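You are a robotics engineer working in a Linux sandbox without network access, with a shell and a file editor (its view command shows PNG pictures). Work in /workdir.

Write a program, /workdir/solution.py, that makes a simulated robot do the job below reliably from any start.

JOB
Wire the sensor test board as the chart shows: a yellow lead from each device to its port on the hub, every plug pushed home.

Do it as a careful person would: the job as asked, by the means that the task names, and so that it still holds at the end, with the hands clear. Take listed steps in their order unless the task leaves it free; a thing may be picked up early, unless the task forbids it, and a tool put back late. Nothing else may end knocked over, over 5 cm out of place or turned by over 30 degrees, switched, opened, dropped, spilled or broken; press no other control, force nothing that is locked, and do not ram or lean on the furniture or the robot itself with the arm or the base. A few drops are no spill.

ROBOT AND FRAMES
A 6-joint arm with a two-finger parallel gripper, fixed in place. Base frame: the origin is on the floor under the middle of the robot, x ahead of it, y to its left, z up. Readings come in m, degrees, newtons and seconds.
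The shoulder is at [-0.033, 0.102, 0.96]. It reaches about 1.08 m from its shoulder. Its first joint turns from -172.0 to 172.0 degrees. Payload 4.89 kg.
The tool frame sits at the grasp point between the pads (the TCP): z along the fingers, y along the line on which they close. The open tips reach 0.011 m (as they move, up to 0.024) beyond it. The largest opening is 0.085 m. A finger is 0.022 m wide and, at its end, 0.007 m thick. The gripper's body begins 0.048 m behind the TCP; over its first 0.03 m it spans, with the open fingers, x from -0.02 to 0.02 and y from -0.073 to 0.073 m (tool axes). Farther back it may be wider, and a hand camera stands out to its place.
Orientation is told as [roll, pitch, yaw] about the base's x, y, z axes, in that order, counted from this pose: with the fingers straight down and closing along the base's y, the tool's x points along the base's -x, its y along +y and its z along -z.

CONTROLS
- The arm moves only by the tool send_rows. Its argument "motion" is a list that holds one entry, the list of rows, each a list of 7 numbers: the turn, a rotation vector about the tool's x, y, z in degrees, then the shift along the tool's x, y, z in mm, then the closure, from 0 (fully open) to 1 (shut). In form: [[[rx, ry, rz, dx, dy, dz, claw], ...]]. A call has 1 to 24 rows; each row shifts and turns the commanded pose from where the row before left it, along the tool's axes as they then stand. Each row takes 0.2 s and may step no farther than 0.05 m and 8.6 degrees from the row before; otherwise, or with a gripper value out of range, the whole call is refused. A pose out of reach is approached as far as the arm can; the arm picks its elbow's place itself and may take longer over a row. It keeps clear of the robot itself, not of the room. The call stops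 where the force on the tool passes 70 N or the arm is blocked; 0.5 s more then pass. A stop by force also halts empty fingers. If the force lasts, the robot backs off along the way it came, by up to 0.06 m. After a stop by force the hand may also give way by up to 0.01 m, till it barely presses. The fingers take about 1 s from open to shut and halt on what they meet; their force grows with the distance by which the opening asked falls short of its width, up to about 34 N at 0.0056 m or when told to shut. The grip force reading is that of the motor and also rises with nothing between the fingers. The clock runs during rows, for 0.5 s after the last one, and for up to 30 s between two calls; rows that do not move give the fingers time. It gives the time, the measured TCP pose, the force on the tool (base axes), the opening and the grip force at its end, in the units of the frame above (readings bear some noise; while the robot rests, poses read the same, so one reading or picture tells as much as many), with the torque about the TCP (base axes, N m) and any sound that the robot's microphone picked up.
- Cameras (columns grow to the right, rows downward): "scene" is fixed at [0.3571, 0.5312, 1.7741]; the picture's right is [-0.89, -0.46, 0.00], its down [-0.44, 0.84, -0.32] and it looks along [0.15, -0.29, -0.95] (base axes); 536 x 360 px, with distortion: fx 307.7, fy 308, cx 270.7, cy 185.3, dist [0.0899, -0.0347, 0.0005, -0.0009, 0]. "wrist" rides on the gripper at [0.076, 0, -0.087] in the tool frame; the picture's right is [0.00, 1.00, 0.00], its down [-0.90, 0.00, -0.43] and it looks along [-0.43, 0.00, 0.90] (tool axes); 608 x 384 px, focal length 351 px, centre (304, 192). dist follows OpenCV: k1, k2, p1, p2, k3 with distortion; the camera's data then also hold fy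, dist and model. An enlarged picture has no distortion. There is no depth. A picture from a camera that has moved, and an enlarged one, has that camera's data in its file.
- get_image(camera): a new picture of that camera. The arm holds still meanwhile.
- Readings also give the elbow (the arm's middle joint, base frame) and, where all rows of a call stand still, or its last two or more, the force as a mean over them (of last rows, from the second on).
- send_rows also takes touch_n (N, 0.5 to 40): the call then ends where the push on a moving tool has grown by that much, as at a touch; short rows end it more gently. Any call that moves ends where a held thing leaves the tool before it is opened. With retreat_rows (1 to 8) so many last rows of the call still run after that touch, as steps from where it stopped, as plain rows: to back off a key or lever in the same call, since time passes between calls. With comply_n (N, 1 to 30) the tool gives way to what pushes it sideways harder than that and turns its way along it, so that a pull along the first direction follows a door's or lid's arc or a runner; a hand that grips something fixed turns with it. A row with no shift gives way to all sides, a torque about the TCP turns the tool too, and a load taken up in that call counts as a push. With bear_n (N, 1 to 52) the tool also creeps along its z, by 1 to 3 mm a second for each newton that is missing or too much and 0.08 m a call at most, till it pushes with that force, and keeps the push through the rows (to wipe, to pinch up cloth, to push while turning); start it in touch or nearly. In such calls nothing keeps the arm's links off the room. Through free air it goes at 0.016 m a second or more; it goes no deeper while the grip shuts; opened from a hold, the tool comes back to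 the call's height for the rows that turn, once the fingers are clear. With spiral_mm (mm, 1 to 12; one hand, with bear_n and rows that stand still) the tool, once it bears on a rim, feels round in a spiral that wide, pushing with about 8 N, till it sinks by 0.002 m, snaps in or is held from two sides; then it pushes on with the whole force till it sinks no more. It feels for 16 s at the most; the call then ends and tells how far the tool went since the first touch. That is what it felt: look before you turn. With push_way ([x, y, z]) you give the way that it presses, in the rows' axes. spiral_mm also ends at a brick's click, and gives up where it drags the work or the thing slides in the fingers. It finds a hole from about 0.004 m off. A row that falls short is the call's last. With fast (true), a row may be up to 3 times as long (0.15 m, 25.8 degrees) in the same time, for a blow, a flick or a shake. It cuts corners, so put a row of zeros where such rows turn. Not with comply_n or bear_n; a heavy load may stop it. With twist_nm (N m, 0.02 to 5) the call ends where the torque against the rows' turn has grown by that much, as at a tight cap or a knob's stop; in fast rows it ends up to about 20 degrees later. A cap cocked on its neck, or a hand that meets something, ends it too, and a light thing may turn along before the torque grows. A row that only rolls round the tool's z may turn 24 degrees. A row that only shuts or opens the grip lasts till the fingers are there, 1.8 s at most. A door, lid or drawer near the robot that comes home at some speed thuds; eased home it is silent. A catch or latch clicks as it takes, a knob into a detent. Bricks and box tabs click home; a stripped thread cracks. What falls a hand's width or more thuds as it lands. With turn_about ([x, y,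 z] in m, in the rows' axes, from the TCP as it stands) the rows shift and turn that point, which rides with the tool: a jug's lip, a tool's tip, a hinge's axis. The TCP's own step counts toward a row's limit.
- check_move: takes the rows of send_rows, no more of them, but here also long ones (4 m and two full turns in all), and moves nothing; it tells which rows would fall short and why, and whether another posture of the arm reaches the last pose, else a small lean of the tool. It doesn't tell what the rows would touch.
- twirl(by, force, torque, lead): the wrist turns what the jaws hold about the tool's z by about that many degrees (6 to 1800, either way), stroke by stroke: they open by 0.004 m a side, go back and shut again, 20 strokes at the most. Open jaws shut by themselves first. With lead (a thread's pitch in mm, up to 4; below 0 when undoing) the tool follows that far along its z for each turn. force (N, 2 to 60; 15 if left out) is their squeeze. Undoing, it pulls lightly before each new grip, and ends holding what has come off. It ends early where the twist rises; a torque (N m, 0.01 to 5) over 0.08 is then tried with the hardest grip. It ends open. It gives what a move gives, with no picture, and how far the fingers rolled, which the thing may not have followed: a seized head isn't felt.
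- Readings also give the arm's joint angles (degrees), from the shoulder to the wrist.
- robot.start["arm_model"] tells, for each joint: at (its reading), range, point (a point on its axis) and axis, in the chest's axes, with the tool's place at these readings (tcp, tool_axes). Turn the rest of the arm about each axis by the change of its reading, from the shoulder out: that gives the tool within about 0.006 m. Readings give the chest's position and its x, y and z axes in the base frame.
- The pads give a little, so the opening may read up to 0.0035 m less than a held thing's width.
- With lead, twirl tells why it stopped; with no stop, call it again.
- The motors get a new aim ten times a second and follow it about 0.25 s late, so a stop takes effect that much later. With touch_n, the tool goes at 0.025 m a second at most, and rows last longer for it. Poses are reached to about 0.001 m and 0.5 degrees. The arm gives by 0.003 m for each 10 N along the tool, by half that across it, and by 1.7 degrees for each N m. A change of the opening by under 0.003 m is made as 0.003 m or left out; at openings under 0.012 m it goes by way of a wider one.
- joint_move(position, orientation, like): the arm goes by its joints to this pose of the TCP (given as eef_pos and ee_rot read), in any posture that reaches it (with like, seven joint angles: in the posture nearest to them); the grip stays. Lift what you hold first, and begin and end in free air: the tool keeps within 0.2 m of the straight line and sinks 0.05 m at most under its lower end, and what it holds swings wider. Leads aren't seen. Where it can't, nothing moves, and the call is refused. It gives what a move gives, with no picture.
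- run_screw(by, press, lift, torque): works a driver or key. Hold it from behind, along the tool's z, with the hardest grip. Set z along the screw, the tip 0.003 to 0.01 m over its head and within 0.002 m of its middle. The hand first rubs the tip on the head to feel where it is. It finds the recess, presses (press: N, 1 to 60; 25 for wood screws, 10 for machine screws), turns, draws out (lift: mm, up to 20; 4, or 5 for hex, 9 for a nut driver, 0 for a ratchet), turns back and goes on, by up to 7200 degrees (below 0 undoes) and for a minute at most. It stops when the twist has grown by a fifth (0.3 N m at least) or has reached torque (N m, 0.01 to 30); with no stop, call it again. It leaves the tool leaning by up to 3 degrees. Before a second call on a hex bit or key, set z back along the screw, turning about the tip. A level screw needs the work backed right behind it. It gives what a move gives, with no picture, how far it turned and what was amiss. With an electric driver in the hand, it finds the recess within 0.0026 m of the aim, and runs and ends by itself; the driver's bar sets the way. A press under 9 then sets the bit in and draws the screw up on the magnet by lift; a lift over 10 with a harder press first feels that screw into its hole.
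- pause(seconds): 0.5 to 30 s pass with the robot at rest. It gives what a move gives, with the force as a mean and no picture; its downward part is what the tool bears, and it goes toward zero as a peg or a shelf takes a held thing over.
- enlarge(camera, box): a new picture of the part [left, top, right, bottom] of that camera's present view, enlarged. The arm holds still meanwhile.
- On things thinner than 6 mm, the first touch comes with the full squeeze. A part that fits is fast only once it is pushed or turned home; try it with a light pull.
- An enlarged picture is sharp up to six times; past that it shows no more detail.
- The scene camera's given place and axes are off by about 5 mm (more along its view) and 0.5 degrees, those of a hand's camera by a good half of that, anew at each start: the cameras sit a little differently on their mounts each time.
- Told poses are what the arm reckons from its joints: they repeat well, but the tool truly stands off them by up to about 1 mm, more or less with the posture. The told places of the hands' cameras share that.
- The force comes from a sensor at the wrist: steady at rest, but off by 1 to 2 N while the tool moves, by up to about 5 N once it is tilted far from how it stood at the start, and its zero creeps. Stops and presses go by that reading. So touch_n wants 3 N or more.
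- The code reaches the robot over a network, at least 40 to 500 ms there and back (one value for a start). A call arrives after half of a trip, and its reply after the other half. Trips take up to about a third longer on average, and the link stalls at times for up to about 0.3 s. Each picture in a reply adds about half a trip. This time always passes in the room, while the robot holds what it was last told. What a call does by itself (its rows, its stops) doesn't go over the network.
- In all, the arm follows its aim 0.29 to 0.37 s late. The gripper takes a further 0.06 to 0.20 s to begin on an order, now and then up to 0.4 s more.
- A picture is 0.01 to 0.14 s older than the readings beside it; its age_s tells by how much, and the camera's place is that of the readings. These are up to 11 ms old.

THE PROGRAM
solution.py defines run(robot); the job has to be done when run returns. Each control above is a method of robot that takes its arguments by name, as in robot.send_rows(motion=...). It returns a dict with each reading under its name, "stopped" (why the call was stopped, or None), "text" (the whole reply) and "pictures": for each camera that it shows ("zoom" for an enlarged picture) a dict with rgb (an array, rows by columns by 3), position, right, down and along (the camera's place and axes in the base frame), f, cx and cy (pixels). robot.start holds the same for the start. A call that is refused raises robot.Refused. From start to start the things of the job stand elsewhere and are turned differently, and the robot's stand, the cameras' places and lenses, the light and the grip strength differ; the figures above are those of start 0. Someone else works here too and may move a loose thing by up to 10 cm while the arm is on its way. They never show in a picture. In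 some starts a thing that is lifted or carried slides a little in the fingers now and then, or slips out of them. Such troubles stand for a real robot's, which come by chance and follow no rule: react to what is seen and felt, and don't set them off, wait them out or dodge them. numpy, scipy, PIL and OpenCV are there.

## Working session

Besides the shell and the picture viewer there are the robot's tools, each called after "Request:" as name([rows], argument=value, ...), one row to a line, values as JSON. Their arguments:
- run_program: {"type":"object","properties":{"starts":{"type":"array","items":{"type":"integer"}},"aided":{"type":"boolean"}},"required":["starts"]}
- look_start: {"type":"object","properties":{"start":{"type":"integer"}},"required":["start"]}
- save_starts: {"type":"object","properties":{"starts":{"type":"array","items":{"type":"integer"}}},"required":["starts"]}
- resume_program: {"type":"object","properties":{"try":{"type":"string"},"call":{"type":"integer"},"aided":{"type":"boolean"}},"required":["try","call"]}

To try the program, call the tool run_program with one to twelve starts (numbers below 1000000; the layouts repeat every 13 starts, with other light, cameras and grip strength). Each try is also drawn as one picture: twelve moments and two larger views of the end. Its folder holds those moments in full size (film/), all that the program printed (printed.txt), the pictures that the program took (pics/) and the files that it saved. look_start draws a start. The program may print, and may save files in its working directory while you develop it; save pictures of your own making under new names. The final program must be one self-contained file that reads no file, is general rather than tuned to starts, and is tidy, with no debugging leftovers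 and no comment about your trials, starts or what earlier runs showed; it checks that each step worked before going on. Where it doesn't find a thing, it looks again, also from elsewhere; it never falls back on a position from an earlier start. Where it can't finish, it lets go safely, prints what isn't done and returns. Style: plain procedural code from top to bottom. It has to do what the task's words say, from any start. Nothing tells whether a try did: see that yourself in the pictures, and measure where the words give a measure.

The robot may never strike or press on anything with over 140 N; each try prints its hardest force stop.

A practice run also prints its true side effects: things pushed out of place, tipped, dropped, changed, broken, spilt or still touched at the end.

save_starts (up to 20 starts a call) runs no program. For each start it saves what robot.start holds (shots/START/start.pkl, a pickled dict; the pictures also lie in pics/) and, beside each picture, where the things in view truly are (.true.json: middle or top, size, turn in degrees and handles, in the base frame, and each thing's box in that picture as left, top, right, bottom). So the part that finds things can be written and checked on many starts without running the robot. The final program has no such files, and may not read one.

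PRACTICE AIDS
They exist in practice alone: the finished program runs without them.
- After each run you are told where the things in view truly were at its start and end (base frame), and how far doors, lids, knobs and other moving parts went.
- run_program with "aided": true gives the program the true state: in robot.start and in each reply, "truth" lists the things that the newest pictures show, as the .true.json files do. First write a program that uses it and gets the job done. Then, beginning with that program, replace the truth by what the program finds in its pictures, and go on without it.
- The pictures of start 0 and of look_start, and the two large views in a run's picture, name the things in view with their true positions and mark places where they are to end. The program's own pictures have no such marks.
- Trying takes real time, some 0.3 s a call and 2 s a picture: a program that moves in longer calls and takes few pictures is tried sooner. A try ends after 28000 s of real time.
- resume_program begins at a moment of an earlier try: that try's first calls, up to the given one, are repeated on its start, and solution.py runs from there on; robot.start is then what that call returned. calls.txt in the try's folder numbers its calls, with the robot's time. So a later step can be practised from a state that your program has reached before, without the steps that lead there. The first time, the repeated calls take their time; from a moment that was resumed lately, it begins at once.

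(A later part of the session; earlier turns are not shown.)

Request:
run_program(starts=[9101,9102,9103,9104,9105,9106,9107,9108,9109,9110,9111,9113], aided=false)

```text
start 9101: the program ran to its end; ended at 1216 s after 533 calls; force stops 0; side effects: none; picture: runs/056_start9101/film.png
truly, at the start (base frame, m): yellow lead middle [0.573, 0.546, 0.743]; yellow plug middle [0.592, 0.446, 0.747], turned 29.0 degrees; yellow plug middle [0.629, 0.461, 0.747], turned -167.0 degrees; yellow lead middle [0.684, 0.577, 0.743]; yellow plug middle [0.709, 0.479, 0.747], turned 32.0 degrees; yellow plug middle [0.745, 0.496, 0.747], turned -163.0 degrees; yellow lead middle [0.915, 0.49, 0.743]; yellow plug middle [0.914, 0.388, 0.747], turned 17.0 degrees; yellow plug middle [0.953, 0.396, 0.747], turned -178.0 degrees; yellow lead middle [0.812, 0.545, 0.743]; yellow plug middle [0.786, 0.447, 0.747], turned 3.0 degrees; yellow plug middle [0.826, 0.444, 0.747], turned 167.0 degrees; yellow lead middle [0.575, -0.136, 0.743]; yellow plug middle [0.606, -0.039, 0.747], turned -20.0 degrees; yellow plug middle [0.641, -0.058, 0.747], turned 138.0 degrees; yellow lead middle [0.78, -0.168, 0.745]
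truly, at the end (base frame, m): yellow lead middle [0.745, 0.306, 0.814]; yellow plug middle [0.795, 0.255, 0.792], turned -66.0 degrees; yellow plug middle [0.683, 0.276, 0.792], turned -112.0 degrees; yellow lead middle [0.787, 0.238, 0.826]; yellow plug middle [0.728, 0.276, 0.793], turned -80.0 degrees; yellow plug middle [0.795, 0.165, 0.792], turned -27.0 degrees; yellow lead middle [0.666, 0.295, 0.877]; yellow plug middle [0.683, 0.232, 0.792], turned -129.0 degrees; yellow plug middle [0.615, 0.32, 0.792], turned -56.0 degrees; yellow lead middle [0.721, 0.278, 0.809]; yellow plug middle [0.727, 0.188, 0.792], turned -52.0 degrees; yellow plug middle [0.795, 0.345, 0.792], turned 120.0 degrees; yellow lead middle [0.636, 0.127, 0.812]; yellow plug middle [0.615, 0.21, 0.792], turned -1.0 degrees; yellow plug middle [0.683, 0.144, 0.792], turned -72.0 degrees; yellow lead middle [0.647, 0.185, 0.815]

start 9102: the program ran to its end; ended at 1061 s after 535 calls; force stops 0; side effects: none; picture: runs/056_start9102/film.png
truly, at the start (base frame, m): yellow lead middle [0.496, 0.655, 0.743]; yellow plug middle [0.494, 0.554, 0.747], turned 17.0 degrees; yellow plug middle [0.533, 0.561, 0.747], turned -179.0 degrees; yellow lead middle [0.611, 0.664, 0.743]; yellow plug middle [0.599, 0.563, 0.747], turned 11.0 degrees; yellow plug middle [0.639, 0.567, 0.747], turned 176.0 degrees; yellow lead middle [0.678, 0.658, 0.743]; yellow plug middle [0.68, 0.556, 0.747], turned 19.0 degrees; yellow plug middle [0.719, 0.565, 0.747], turned -177.0 degrees; yellow lead middle [0.771, 0.649, 0.743]; yellow plug middle [0.754, 0.549, 0.747], turned 8.0 degrees; yellow plug middle [0.794, 0.55, 0.747], turned 173.0 degrees; yellow lead middle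 [0.494, -0.042, 0.743]; yellow plug middle [0.525, 0.055, 0.747], turned -21.0 degrees; yellow plug middle [0.561, 0.036, 0.747], turned 137.0 degrees; yellow lead middle [0.639, -0.025, 0.743]
truly, at the end (base frame, m): yellow lead middle [0.622, 0.325, 0.809]; yellow plug middle [0.695, 0.265, 0.792], turned -112.0 degrees; yellow plug middle [0.627, 0.376, 0.792], turned -73.0 degrees; yellow lead middle [0.629, 0.41, 0.823]; yellow plug middle [0.583, 0.376, 0.793], turned -58.0 degrees; yellow plug middle [0.695, 0.355, 0.792], turned 34.0 degrees; yellow lead middle [0.619, 0.381, 0.82]; yellow plug middle [0.627, 0.288, 0.793], turned -35.0 degrees; yellow plug middle [0.695, 0.445, 0.792], turned 131.0 degrees; yellow lead middle [0.556, 0.395, 0.8]; yellow plug middle [0.583, 0.332, 0.792], turned -123.0 degrees; yellow plug middle [0.515, 0.42, 0.792], turned -156.0 degrees; yellow lead middle [0.535, 0.226, 0.813]; yellow plug middle [0.515, 0.31, 0.792], turned -9.0 degrees; yellow plug middle [0.583, 0.244, 0.792], turned -70.0 degrees; yellow lead middle [0.606, 0.198, 0.826]

start 9103: the program ran to its end; ended at 1126 s after 525 calls; force stops 0; side effects: none; picture: runs/056_start9103/film.png
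truly, at the start (base frame, m): yellow lead middle [0.513, 0.546, 0.743]; yellow plug middle [0.545, 0.45, 0.747], turned 36.0 degrees; yellow plug middle [0.58, 0.469, 0.747], turned -160.0 degrees; yellow lead middle [0.653, 0.593, 0.743]; yellow plug middle [0.657, 0.491, 0.747], turned 20.0 degrees; yellow plug middle [0.696, 0.5, 0.747], turned -176.0 degrees; yellow lead middle [0.76, 0.541, 0.743]; yellow plug middle [0.743, 0.44, 0.747], turned 8.0 degrees; yellow plug middle [0.783, 0.441, 0.747], turned 173.0 degrees; yellow lead middle [0.877, 0.563, 0.743]; yellow plug middle [0.88, 0.461, 0.747], turned 20.0 degrees; yellow plug middle [0.919, 0.47, 0.747], turned -176.0 degrees; yellow lead middle [0.649, -0.154, 0.743]; yellow plug middle [0.624, -0.055, 0.747], turned 12.0 degrees; yellow plug middle [0.664, -0.053, 0.747], turned 169.0 degrees; yellow lead middle [0.709, -0.16, 0.743]
truly, at the end (base frame, m): yellow lead middle [0.701, 0.307, 0.82]; yellow plug middle [0.745, 0.255, 0.792], turned -72.0 degrees; yellow plug middle [0.633, 0.276, 0.792], turned -112.0 degrees; yellow lead middle [0.737, 0.239, 0.833]; yellow plug middle [0.677, 0.276, 0.792], turned -79.0 degrees; yellow plug middle [0.745, 0.165, 0.792], turned -25.0 degrees; yellow lead middle [0.67, 0.278, 0.811]; yellow plug middle [0.677, 0.189, 0.793], turned -39.0 degrees; yellow plug middle [0.745, 0.345, 0.792], turned 110.0 degrees; yellow lead middle [0.6, 0.294, 0.799]; yellow plug middle [0.633, 0.232, 0.792], turned -126.0 degrees; yellow plug middle [0.565, 0.32, 0.792], turned -177.0 degrees; yellow lead middle [0.616, 0.133, 0.831]; yellow plug middle [0.633, 0.144, 0.792], turned -82.0 degrees; yellow plug middle [0.565, 0.21, 0.792], turned -78.0 degrees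; yellow lead middle [0.655, 0.097, 0.825]

start 9104: the program ran to its end; ended at 1043 s after 572 calls; force stops 0; side effects: none; picture: runs/056_start9104/film.png
truly, at the start (base frame, m): yellow lead middle [0.362, 0.682, 0.743]; yellow plug middle [0.39, 0.585, 0.747], turned 34.0 degrees; yellow plug middle [0.426, 0.603, 0.747], turned -162.0 degrees; yellow lead middle [0.508, 0.677, 0.743]; yellow plug middle [0.506, 0.575, 0.747], turned 17.0 degrees; yellow plug middle [0.545, 0.582, 0.747], turned -179.0 degrees; yellow lead middle [0.653, 0.686, 0.743]; yellow plug middle [0.601, 0.598, 0.747], turned -14.0 degrees; yellow plug middle [0.638, 0.585, 0.747], turned 149.0 degrees; yellow lead middle [0.718, 0.692, 0.743]; yellow plug middle [0.7, 0.592, 0.747], turned 9.0 degrees; yellow plug middle [0.74, 0.593, 0.747], turned 174.0 degrees; yellow lead middle [0.43, -0.062, 0.743]; yellow plug middle [0.435, 0.04, 0.747], turned -6.0 degrees; yellow plug middle [0.474, 0.03, 0.747], turned 152.0 degrees; yellow lead middle [0.601, -0.052, 0.743]
truly, at the end (base frame, m): yellow lead middle [0.597, 0.324, 0.845]; yellow plug middle [0.595, 0.265, 0.792], turned -116.0 degrees; yellow plug middle [0.527, 0.376, 0.792], turned -81.0 degrees; yellow lead middle [0.53, 0.33, 0.82]; yellow plug middle [0.483, 0.376, 0.792], turned -104.0 degrees; yellow plug middle [0.595, 0.355, 0.792], turned 38.0 degrees; yellow lead middle [0.535, 0.382, 0.821]; yellow plug middle [0.527, 0.288, 0.792], turned -124.0 degrees; yellow plug middle [0.595, 0.445, 0.792], turned 102.0 degrees; yellow lead middle [0.464, 0.403, 0.806]; yellow plug middle [0.483, 0.332, 0.792], turned -112.0 degrees; yellow plug middle [0.415, 0.42, 0.792],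 turned -146.0 degrees; yellow lead middle [0.564, 0.24, 0.821]; yellow plug middle [0.595, 0.175, 0.792], turned 176.0 degrees; yellow plug middle [0.483, 0.288, 0.792], turned -81.0 degrees; yellow lead middle [0.475, 0.283, 0.826]

start 9105: the program ran to its end; ended at 1522 s after 622 calls; force stops 0; side effects: none; picture: runs/056_start9105/film.png
truly, at the start (base frame, m): yellow lead middle [0.529, 0.626, 0.743]; yellow plug middle [0.493, 0.531, 0.747], turned -2.0 degrees; yellow plug middle [0.533, 0.525, 0.747], turned 162.0 degrees; yellow lead middle [0.617, 0.649, 0.743]; yellow plug middle [0.597, 0.546, 0.747], turned 21.0 degrees; yellow plug middle [0.626, 0.554, 0.747], turned 26.0 degrees; yellow lead middle [0.7, 0.598, 0.743]; yellow plug middle [0.688, 0.498, 0.747], turned 84.0 degrees; yellow plug middle [0.727, 0.499, 0.747], turned 158.0 degrees; yellow lead middle [0.792, 0.586, 0.743]; yellow plug middle [0.827, 0.491, 0.747], turned 38.0 degrees; yellow plug middle [0.861, 0.512, 0.747], turned -158.0 degrees; yellow lead middle [0.625, -0.099, 0.744]; yellow plug middle [0.553, -0.028, 0.747], turned 36.0 degrees; yellow plug middle [0.585, -0.004, 0.747], turned -1.0 degrees; yellow lead middle [0.653, -0.081, 0.744]
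truly, at the end (base frame, m): yellow lead middle [0.668, 0.304, 0.81]; yellow plug middle [0.627, 0.326, 0.793], turned -19.0 degrees; yellow plug middle [0.695, 0.216, 0.792], turned -11.0 degrees; yellow lead middle [0.638, 0.363, 0.818]; yellow plug middle [0.583, 0.326, 0.792], turned -51.0 degrees; yellow plug middle [0.695, 0.305, 0.792], turned 10.0 degrees; yellow lead middle [0.62, 0.334, 0.816]; yellow plug middle [0.627, 0.238, 0.792], turned -41.0 degrees; yellow plug middle [0.695, 0.396, 0.793], turned 140.0 degrees; yellow lead middle [0.561, 0.353, 0.805]; yellow plug middle [0.583, 0.282, 0.792], turned -118.0 degrees; yellow plug middle [0.515, 0.37, 0.792], turned -160.0 degrees; yellow lead middle [0.515, 0.189, 0.829]; yellow plug middle [0.583, 0.194, 0.792], turned -77.0 degrees; yellow plug middle [0.515, 0.26, 0.792], turned 147.0 degrees; yellow lead middle [0.558, 0.229, 0.828]
BELT: the lead's free plug was not found

start 9106: the program ran to its end; ended at 1142 s after 553 calls; force stops 0; side effects: none; picture: runs/056_start9106/film.png
truly, at the start (base frame, m): yellow lead middle [0.512, 0.56, 0.743]; yellow plug middle [0.464, 0.47, 0.747], turned -9.0 degrees; yellow plug middle [0.502, 0.459, 0.747], turned 151.0 degrees; yellow lead middle [0.59, 0.62, 0.744]; yellow plug middle [0.553, 0.517, 0.747], turned 162.0 degrees; yellow plug middle [0.59, 0.527, 0.747], turned -179.0 degrees; yellow lead middle [0.643, 0.613, 0.744]; yellow plug middle [0.646, 0.513, 0.747], turned 14.0 degrees; yellow plug middle [0.683, 0.518, 0.747], turned 15.0 degrees; yellow lead middle [0.773, 0.571, 0.743]; yellow plug middle [0.729, 0.48, 0.747], turned -8.0 degrees; yellow plug middle [0.767, 0.47, 0.747], turned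 157.0 degrees; yellow lead middle [0.527, -0.163, 0.743]; yellow plug middle [0.516, -0.061, 0.747], turned 3.0 degrees; yellow plug middle [0.556, -0.065, 0.747], turned 161.0 degrees; yellow lead middle [0.637, -0.132, 0.743]
truly, at the end (base frame, m): yellow lead middle [0.649, 0.246, 0.818]; yellow plug middle [0.645, 0.166, 0.792], turned -131.0 degrees; yellow plug middle [0.578, 0.276, 0.792], turned -105.0 degrees; yellow lead middle [0.576, 0.227, 0.826]; yellow plug middle [0.533, 0.276, 0.792], turned -104.0 degrees; yellow plug middle [0.645, 0.255, 0.792], turned 14.0 degrees; yellow lead middle [0.583, 0.278, 0.827]; yellow plug middle [0.577, 0.188, 0.792], turned 142.0 degrees; yellow plug middle [0.645, 0.345, 0.792], turned -42.0 degrees; yellow lead middle [0.514, 0.303, 0.806]; yellow plug middle [0.533, 0.232, 0.792], turned -124.0 degrees; yellow plug middle [0.465, 0.32, 0.792], turned -136.0 degrees; yellow lead middle [0.509, 0.13, 0.828]; yellow plug middle [0.533, 0.144, 0.792], turned -86.0 degrees; yellow plug middle [0.465, 0.21, 0.792], turned -80.0 degrees; yellow lead middle [0.554, 0.097, 0.829]
CLAMP: the plug is no longer where it was seen

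start 9107: the program ran to its end; ended at 1541 s after 699 calls; force stops 0; side effects: none; picture: runs/056_start9107/film.png
truly, at the start (base frame, m): yellow lead middle [0.453, 0.705, 0.743]; yellow plug middle [0.421, 0.609, 0.747], turned -1.0 degrees; yellow plug middle [0.46, 0.604, 0.747], turned 163.0 degrees; yellow lead middle [0.581, 0.694, 0.745]; yellow plug middle [0.52, 0.611, 0.747], turned 154.0 degrees; yellow plug middle [0.557, 0.596, 0.747], turned 162.0 degrees; yellow lead middle [0.608, 0.643, 0.743]; yellow plug middle [0.6, 0.542, 0.747], turned 16.0 degrees; yellow plug middle [0.639, 0.546, 0.747], turned 176.0 degrees; yellow lead middle [0.741, 0.687, 0.743]; yellow plug middle [0.687, 0.601, 0.747], turned -14.0 degrees; yellow plug middle [0.725, 0.587, 0.747], turned 150.0 degrees; yellow lead middle [0.437, -0.04, 0.743]; yellow plug middle [0.426, 0.062, 0.747], turned 3.0 degrees; yellow plug middle [0.466, 0.058, 0.747], turned 161.0 degrees; yellow lead middle [0.592, -0.082, 0.743]
truly, at the end (base frame, m): yellow lead middle [0.567, 0.325, 0.806]; yellow plug middle [0.527, 0.376, 0.793], turned 117.0 degrees; yellow plug middle [0.595, 0.265, 0.792], turned 110.0 degrees; yellow lead middle [0.521, 0.376, 0.811]; yellow plug middle [0.527, 0.288, 0.792], turned -49.0 degrees; yellow plug middle [0.595, 0.445, 0.792], turned 128.0 degrees; yellow lead middle [0.546, 0.407, 0.819]; yellow plug middle [0.595, 0.355, 0.792], turned -74.0 degrees; yellow plug middle [0.483, 0.376, 0.792], turned -60.0 degrees; yellow lead middle [0.464, 0.403, 0.806]; yellow plug middle [0.483, 0.332, 0.792], turned -112.0 degrees; yellow plug middle [0.415, 0.42, 0.792], turned -147.0 degrees; yellow lead middle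 [0.562, 0.239, 0.821]; yellow plug middle [0.483, 0.288, 0.792], turned -80.0 degrees; yellow lead middle [0.461, 0.231, 0.841]; yellow plug middle [0.483, 0.244, 0.792], turned -71.0 degrees
BELT: the plug was missed
BELT: the plug was missed
BELT: the lead's free plug was not found

start 9108: the program ran to its end; ended at 1179 s after 611 calls; force stops 0; side effects: none; picture: runs/056_start9108/film.png
truly, at the start (base frame, m): yellow lead middle [0.403, 0.503, 0.743]; yellow plug middle [0.366, 0.408, 0.747], turned -3.0 degrees; yellow plug middle [0.405, 0.401, 0.747], turned 161.0 degrees; yellow lead middle [0.559, 0.496, 0.743]; yellow plug middle [0.499, 0.413, 0.747], turned -18.0 degrees; yellow plug middle [0.536, 0.397, 0.747], turned 147.0 degrees; yellow lead middle [0.642, 0.517, 0.743]; yellow plug middle [0.594, 0.427, 0.747], turned -10.0 degrees; yellow plug middle [0.632, 0.415, 0.747], turned 154.0 degrees; yellow lead middle [0.725, 0.503, 0.743]; yellow plug middle [0.682, 0.411, 0.747], turned -7.0 degrees; yellow plug middle [0.721, 0.401, 0.747], turned 157.0 degrees; yellow lead middle [0.414, -0.193, 0.743]; yellow plug middle [0.388, -0.094, 0.747], turned 12.0 degrees; yellow plug middle [0.428, -0.091, 0.747], turned 170.0 degrees; yellow lead middle [0.496, -0.239, 0.743]
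truly, at the end (base frame, m): yellow lead middle [0.587, 0.209, 0.856]; yellow plug middle [0.594, 0.294, 0.793], turned 91.0 degrees; yellow plug middle [0.527, 0.138, 0.792], turned -57.0 degrees; yellow lead middle [0.581, 0.183, 0.84]; yellow plug middle [0.527, 0.226, 0.792], turned -79.0 degrees; yellow plug middle [0.595, 0.115, 0.792], turned -25.0 degrees; yellow lead middle [0.539, 0.265, 0.831]; yellow plug middle [0.483, 0.226, 0.792], turned -102.0 degrees; yellow plug middle [0.595, 0.205, 0.792], turned 34.0 degrees; yellow lead middle [0.46, 0.253, 0.805]; yellow plug middle [0.483, 0.182, 0.792], turned -122.0 degrees; yellow plug middle [0.415, 0.27, 0.792], turned -151.0 degrees; yellow lead middle [0.543, 0.061, 0.801]; yellow plug middle [0.595, 0.025, 0.792], turned -122.0 degrees; yellow plug middle [0.483, 0.138, 0.792], turned -79.0 degrees; yellow lead middle [0.427, 0.081, 0.806]

start 9109: the program ran to its end; ended at 1064 s after 537 calls; force stops 0; side effects: none; picture: runs/056_start9109/film.png
truly, at the start (base frame, m): yellow lead middle [0.456, 0.632, 0.743]; yellow plug middle [0.475, 0.532, 0.747], turned 29.0 degrees; yellow plug middle [0.512, 0.547, 0.747], turned -167.0 degrees; yellow lead middle [0.619, 0.64, 0.744]; yellow plug middle [0.565, 0.553, 0.747], turned 23.0 degrees; yellow plug middle [0.603, 0.54, 0.747], turned -113.0 degrees; yellow lead middle [0.656, 0.612, 0.744]; yellow plug middle [0.646, 0.51, 0.747], turned -175.0 degrees; yellow plug middle [0.686, 0.515, 0.747], turned -175.0 degrees; yellow lead middle [0.734, 0.661, 0.743]; yellow plug middle [0.738, 0.559, 0.747], turned 20.0 degrees; yellow plug middle [0.777, 0.568, 0.747], turned -175.0 degrees; yellow lead middle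 [0.481, -0.106, 0.743]; yellow plug middle [0.434, -0.016, 0.747], turned 25.0 degrees; yellow plug middle [0.472, -0.004, 0.747], turned 72.0 degrees; yellow lead middle [0.538, -0.083, 0.743]
truly, at the end (base frame, m): yellow lead middle [0.652, 0.292, 0.829]; yellow plug middle [0.645, 0.215, 0.792], turned -141.0 degrees; yellow plug middle [0.578, 0.326, 0.792], turned -82.0 degrees; yellow lead middle [0.634, 0.318, 0.836]; yellow plug middle [0.645, 0.395, 0.792], turned 141.0 degrees; yellow plug middle [0.577, 0.238, 0.792], turned -45.0 degrees; yellow lead middle [0.612, 0.354, 0.836]; yellow plug middle [0.645, 0.305, 0.792], turned -48.0 degrees; yellow plug middle [0.533, 0.326, 0.792], turned -104.0 degrees; yellow lead middle [0.514, 0.353, 0.806]; yellow plug middle [0.533, 0.282, 0.792], turned -122.0 degrees; yellow plug middle [0.465, 0.37, 0.792], turned -141.0 degrees; yellow lead middle [0.613, 0.189, 0.821]; yellow plug middle [0.645, 0.125, 0.792], turned 175.0 degrees; yellow plug middle [0.533, 0.238, 0.792], turned -82.0 degrees; yellow lead middle [0.556, 0.181, 0.822]

start 9110: the program ran to its end; ended at 1122 s after 551 calls; force stops 0; side effects: none; picture: runs/056_start9110/film.png
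truly, at the start (base frame, m): yellow lead middle [0.447, 0.63, 0.743]; yellow plug middle [0.462, 0.53, 0.747], turned 28.0 degrees; yellow plug middle [0.499, 0.543, 0.747], turned -168.0 degrees; yellow lead middle [0.639, 0.656, 0.743]; yellow plug middle [0.594, 0.564, 0.747], turned -8.0 degrees; yellow plug middle [0.632, 0.554, 0.747], turned 156.0 degrees; yellow lead middle [0.783, 0.503, 0.743]; yellow plug middle [0.811, 0.405, 0.747], turned 38.0 degrees; yellow plug middle [0.847, 0.424, 0.747], turned -166.0 degrees; yellow lead middle [0.756, 0.635, 0.743]; yellow plug middle [0.781, 0.536, 0.747], turned 32.0 degrees; yellow plug middle [0.819, 0.555, 0.747], turned -164.0 degrees; yellow lead middle [0.559, -0.129, 0.743]; yellow plug middle [0.538, -0.029, 0.747], turned 9.0 degrees; yellow plug middle [0.578, -0.029, 0.747], turned 167.0 degrees; yellow lead middle [0.661, -0.072, 0.743]
truly, at the end (base frame, m): yellow lead middle [0.618, 0.273, 0.807]; yellow plug middle [0.695, 0.215, 0.792], turned -113.0 degrees; yellow plug middle [0.627, 0.326, 0.792], turned -70.0 degrees; yellow lead middle [0.638, 0.352, 0.804]; yellow plug middle [0.583, 0.326, 0.792], turned -109.0 degrees; yellow plug middle [0.695, 0.305, 0.792], turned 95.0 degrees; yellow lead middle [0.687, 0.306, 0.855]; yellow plug middle [0.695, 0.395, 0.792], turned 59.0 degrees; yellow plug middle [0.627, 0.238, 0.792], turned -46.0 degrees; yellow lead middle [0.594, 0.355, 0.831]; yellow plug middle [0.515, 0.37, 0.792], turned 94.0 degrees; yellow plug middle [0.583, 0.282, 0.792], turned -119.0 degrees; yellow lead middle [0.519, 0.17, 0.835]; yellow plug middle [0.515, 0.258, 0.793], turned -50.0 degrees; yellow plug middle [0.582, 0.193, 0.793], turned -72.0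 degrees; yellow lead middle [0.608, 0.147, 0.826]

start 9111: the program ran to its end; ended at 1126 s after 537 calls; force stops 0; side effects: none; picture: runs/056_start9111/film.png
truly, at the start (base frame, m): yellow lead middle [0.455, 0.565, 0.743]; yellow plug middle [0.46, 0.464, 0.747], turned 21.0 degrees; yellow plug middle [0.499, 0.474, 0.747], turned -175.0 degrees; yellow lead middle [0.557, 0.567, 0.743]; yellow plug middle [0.546, 0.466, 0.747], turned 12.0 degrees; yellow plug middle [0.586, 0.47, 0.747], turned 176.0 degrees; yellow lead middle [0.689, 0.573, 0.743]; yellow plug middle [0.629, 0.491, 0.747], turned -18.0 degrees; yellow plug middle [0.665, 0.474, 0.747], turned 146.0 degrees; yellow lead middle [0.769, 0.582, 0.743]; yellow plug middle [0.72, 0.493, 0.747], turned -11.0 degrees; yellow plug middle [0.757, 0.481, 0.747], turned 153.0 degrees; yellow lead middle [0.56, -0.144, 0.743]; yellow plug middle [0.496, -0.064, 0.747], turned 36.0 degrees; yellow plug middle [0.532, -0.046, 0.747], turned -166.0 degrees; yellow lead middle [0.656, -0.14, 0.743]
truly, at the end (base frame, m): yellow lead middle [0.581, 0.198, 0.828]; yellow plug middle [0.644, 0.166, 0.793], turned -113.0 degrees; yellow plug middle [0.578, 0.275, 0.793], turned -80.0 degrees; yellow lead middle [0.623, 0.271, 0.818]; yellow plug middle [0.534, 0.276, 0.792], turned -108.0 degrees; yellow plug middle [0.644, 0.255, 0.792], turned 159.0 degrees; yellow lead middle [0.571, 0.276, 0.81]; yellow plug middle [0.577, 0.188, 0.792], turned -49.0 degrees; yellow plug middle [0.645, 0.345, 0.792], turned 110.0 degrees; yellow lead middle [0.516, 0.303, 0.806]; yellow plug middle [0.533, 0.232, 0.792], turned -121.0 degrees; yellow plug middle [0.465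, 0.32, 0.792], turned -139.0 degrees; yellow lead middle [0.612, 0.14, 0.813]; yellow plug middle [0.645, 0.075, 0.792], turned 165.0 degrees; yellow plug middle [0.533, 0.188, 0.792], turned -69.0 degrees; yellow lead middle [0.517, 0.134, 0.832]

start 9113: the program ran to its end; ended at 1005 s after 538 calls; force stops 0; side effects: none; picture: runs/056_start9113/film.png
truly, at the start (base frame, m): yellow lead middle [0.498, 0.583, 0.743]; yellow plug middle [0.48, 0.483, 0.747], turned 8.0 degrees; yellow plug middle [0.52, 0.483, 0.747], turned 172.0 degrees; yellow lead middle [0.587, 0.556, 0.743]; yellow plug middle [0.556, 0.459, 0.747], turned 0.0 degrees; yellow plug middle [0.596, 0.454, 0.747], turned 165.0 degrees; yellow lead middle [0.689, 0.566, 0.743]; yellow plug middle [0.644, 0.475, 0.747], turned -9.0 degrees; yellow plug middle [0.682, 0.465, 0.747], turned 156.0 degrees; yellow lead middle [0.813, 0.547, 0.743]; yellow plug middle [0.767, 0.456, 0.747], turned -9.0 degrees; yellow plug middle [0.805, 0.446, 0.747], turned 155.0 degrees; yellow lead middle [0.517, -0.128, 0.743]; yellow plug middle [0.517, -0.026, 0.747], turned -3.0 degrees; yellow plug middle [0.556, -0.033, 0.747], turned 155.0 degrees; yellow lead middle [0.604, -0.138, 0.743]
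truly, at the end (base frame, m): yellow lead middle [0.65, 0.242, 0.826]; yellow plug middle [0.645, 0.165, 0.792], turned -105.0 degrees; yellow plug middle [0.577, 0.276, 0.792], turned -90.0 degrees; yellow lead middle [0.572, 0.222, 0.809]; yellow plug middle [0.533, 0.275, 0.792], turned -110.0 degrees; yellow plug middle [0.645, 0.255, 0.792], turned 22.0 degrees; yellow lead middle [0.593, 0.278, 0.815]; yellow plug middle [0.577, 0.188, 0.792], turned -112.0 degrees; yellow plug middle [0.645, 0.344, 0.792], turned 166.0 degrees; yellow lead middle [0.524, 0.304, 0.806]; yellow plug middle [0.533, 0.232, 0.792], turned -129.0 degrees; yellow plug middle [0.465, 0.32, 0.792], turned -169.0 degrees; yellow lead middle [0.51, 0.127, 0.811]; yellow plug middle [0.533, 0.143, 0.793], turned -81.0 degrees; yellow plug middle [0.465, 0.21, 0.792], turned -82.0 degrees; yellow lead middle [0.549, 0.099, 0.834]
```

```bash
cd /workdir; cat endpics.py; for g in "9101 9102 9103" "9104 9105 9106" "9107 9108 9109" "9110 9111 9113"; do python3 endpics.py 056 $g; done; ls v/end_91*; for s in runs/056_*; do echo $s; cat $s/printed.txt; done
```

```text
import sys,glob
from PIL import Image, ImageDraw
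run=sys.argv[1]; starts=sys.argv[2:]
W=Image.new('RGB',(608*3,384*len(starts)))
for r,s in enumerate(starts):
    fs=sorted(glob.glob(f'runs/{run}_start{s}/pics/*_zoom.png'),key=lambda f:int(f.split('/')[-1].split('_')[0]))[-3:]
    for c,f in enumerate(fs):
        i=Image.open(f).convert('RGB').resize((608,384)); ImageDraw.Draw(i).text((3,3),s,fill=(255,0,255)); W.paste(i,(608*c,384*r))
W.save(f'v/end_{starts[0]}.png')
v/end_9101.png
v/end_9104.png
v/end_9107.png
v/end_9110.png
runs/056_start9101
runs/056_start9102
runs/056_start9103
runs/056_start9104
runs/056_start9105
BELT: the lead's free plug was not found
runs/056_start9106
CLAMP: the plug is no longer where it was seen
runs/056_start9107
BELT: the plug was missed
BELT: the plug was missed
BELT: the lead's free plug was not found
runs/056_start9108
runs/056_start9109
runs/056_start9110
runs/056_start9111
runs/056_start9113
```

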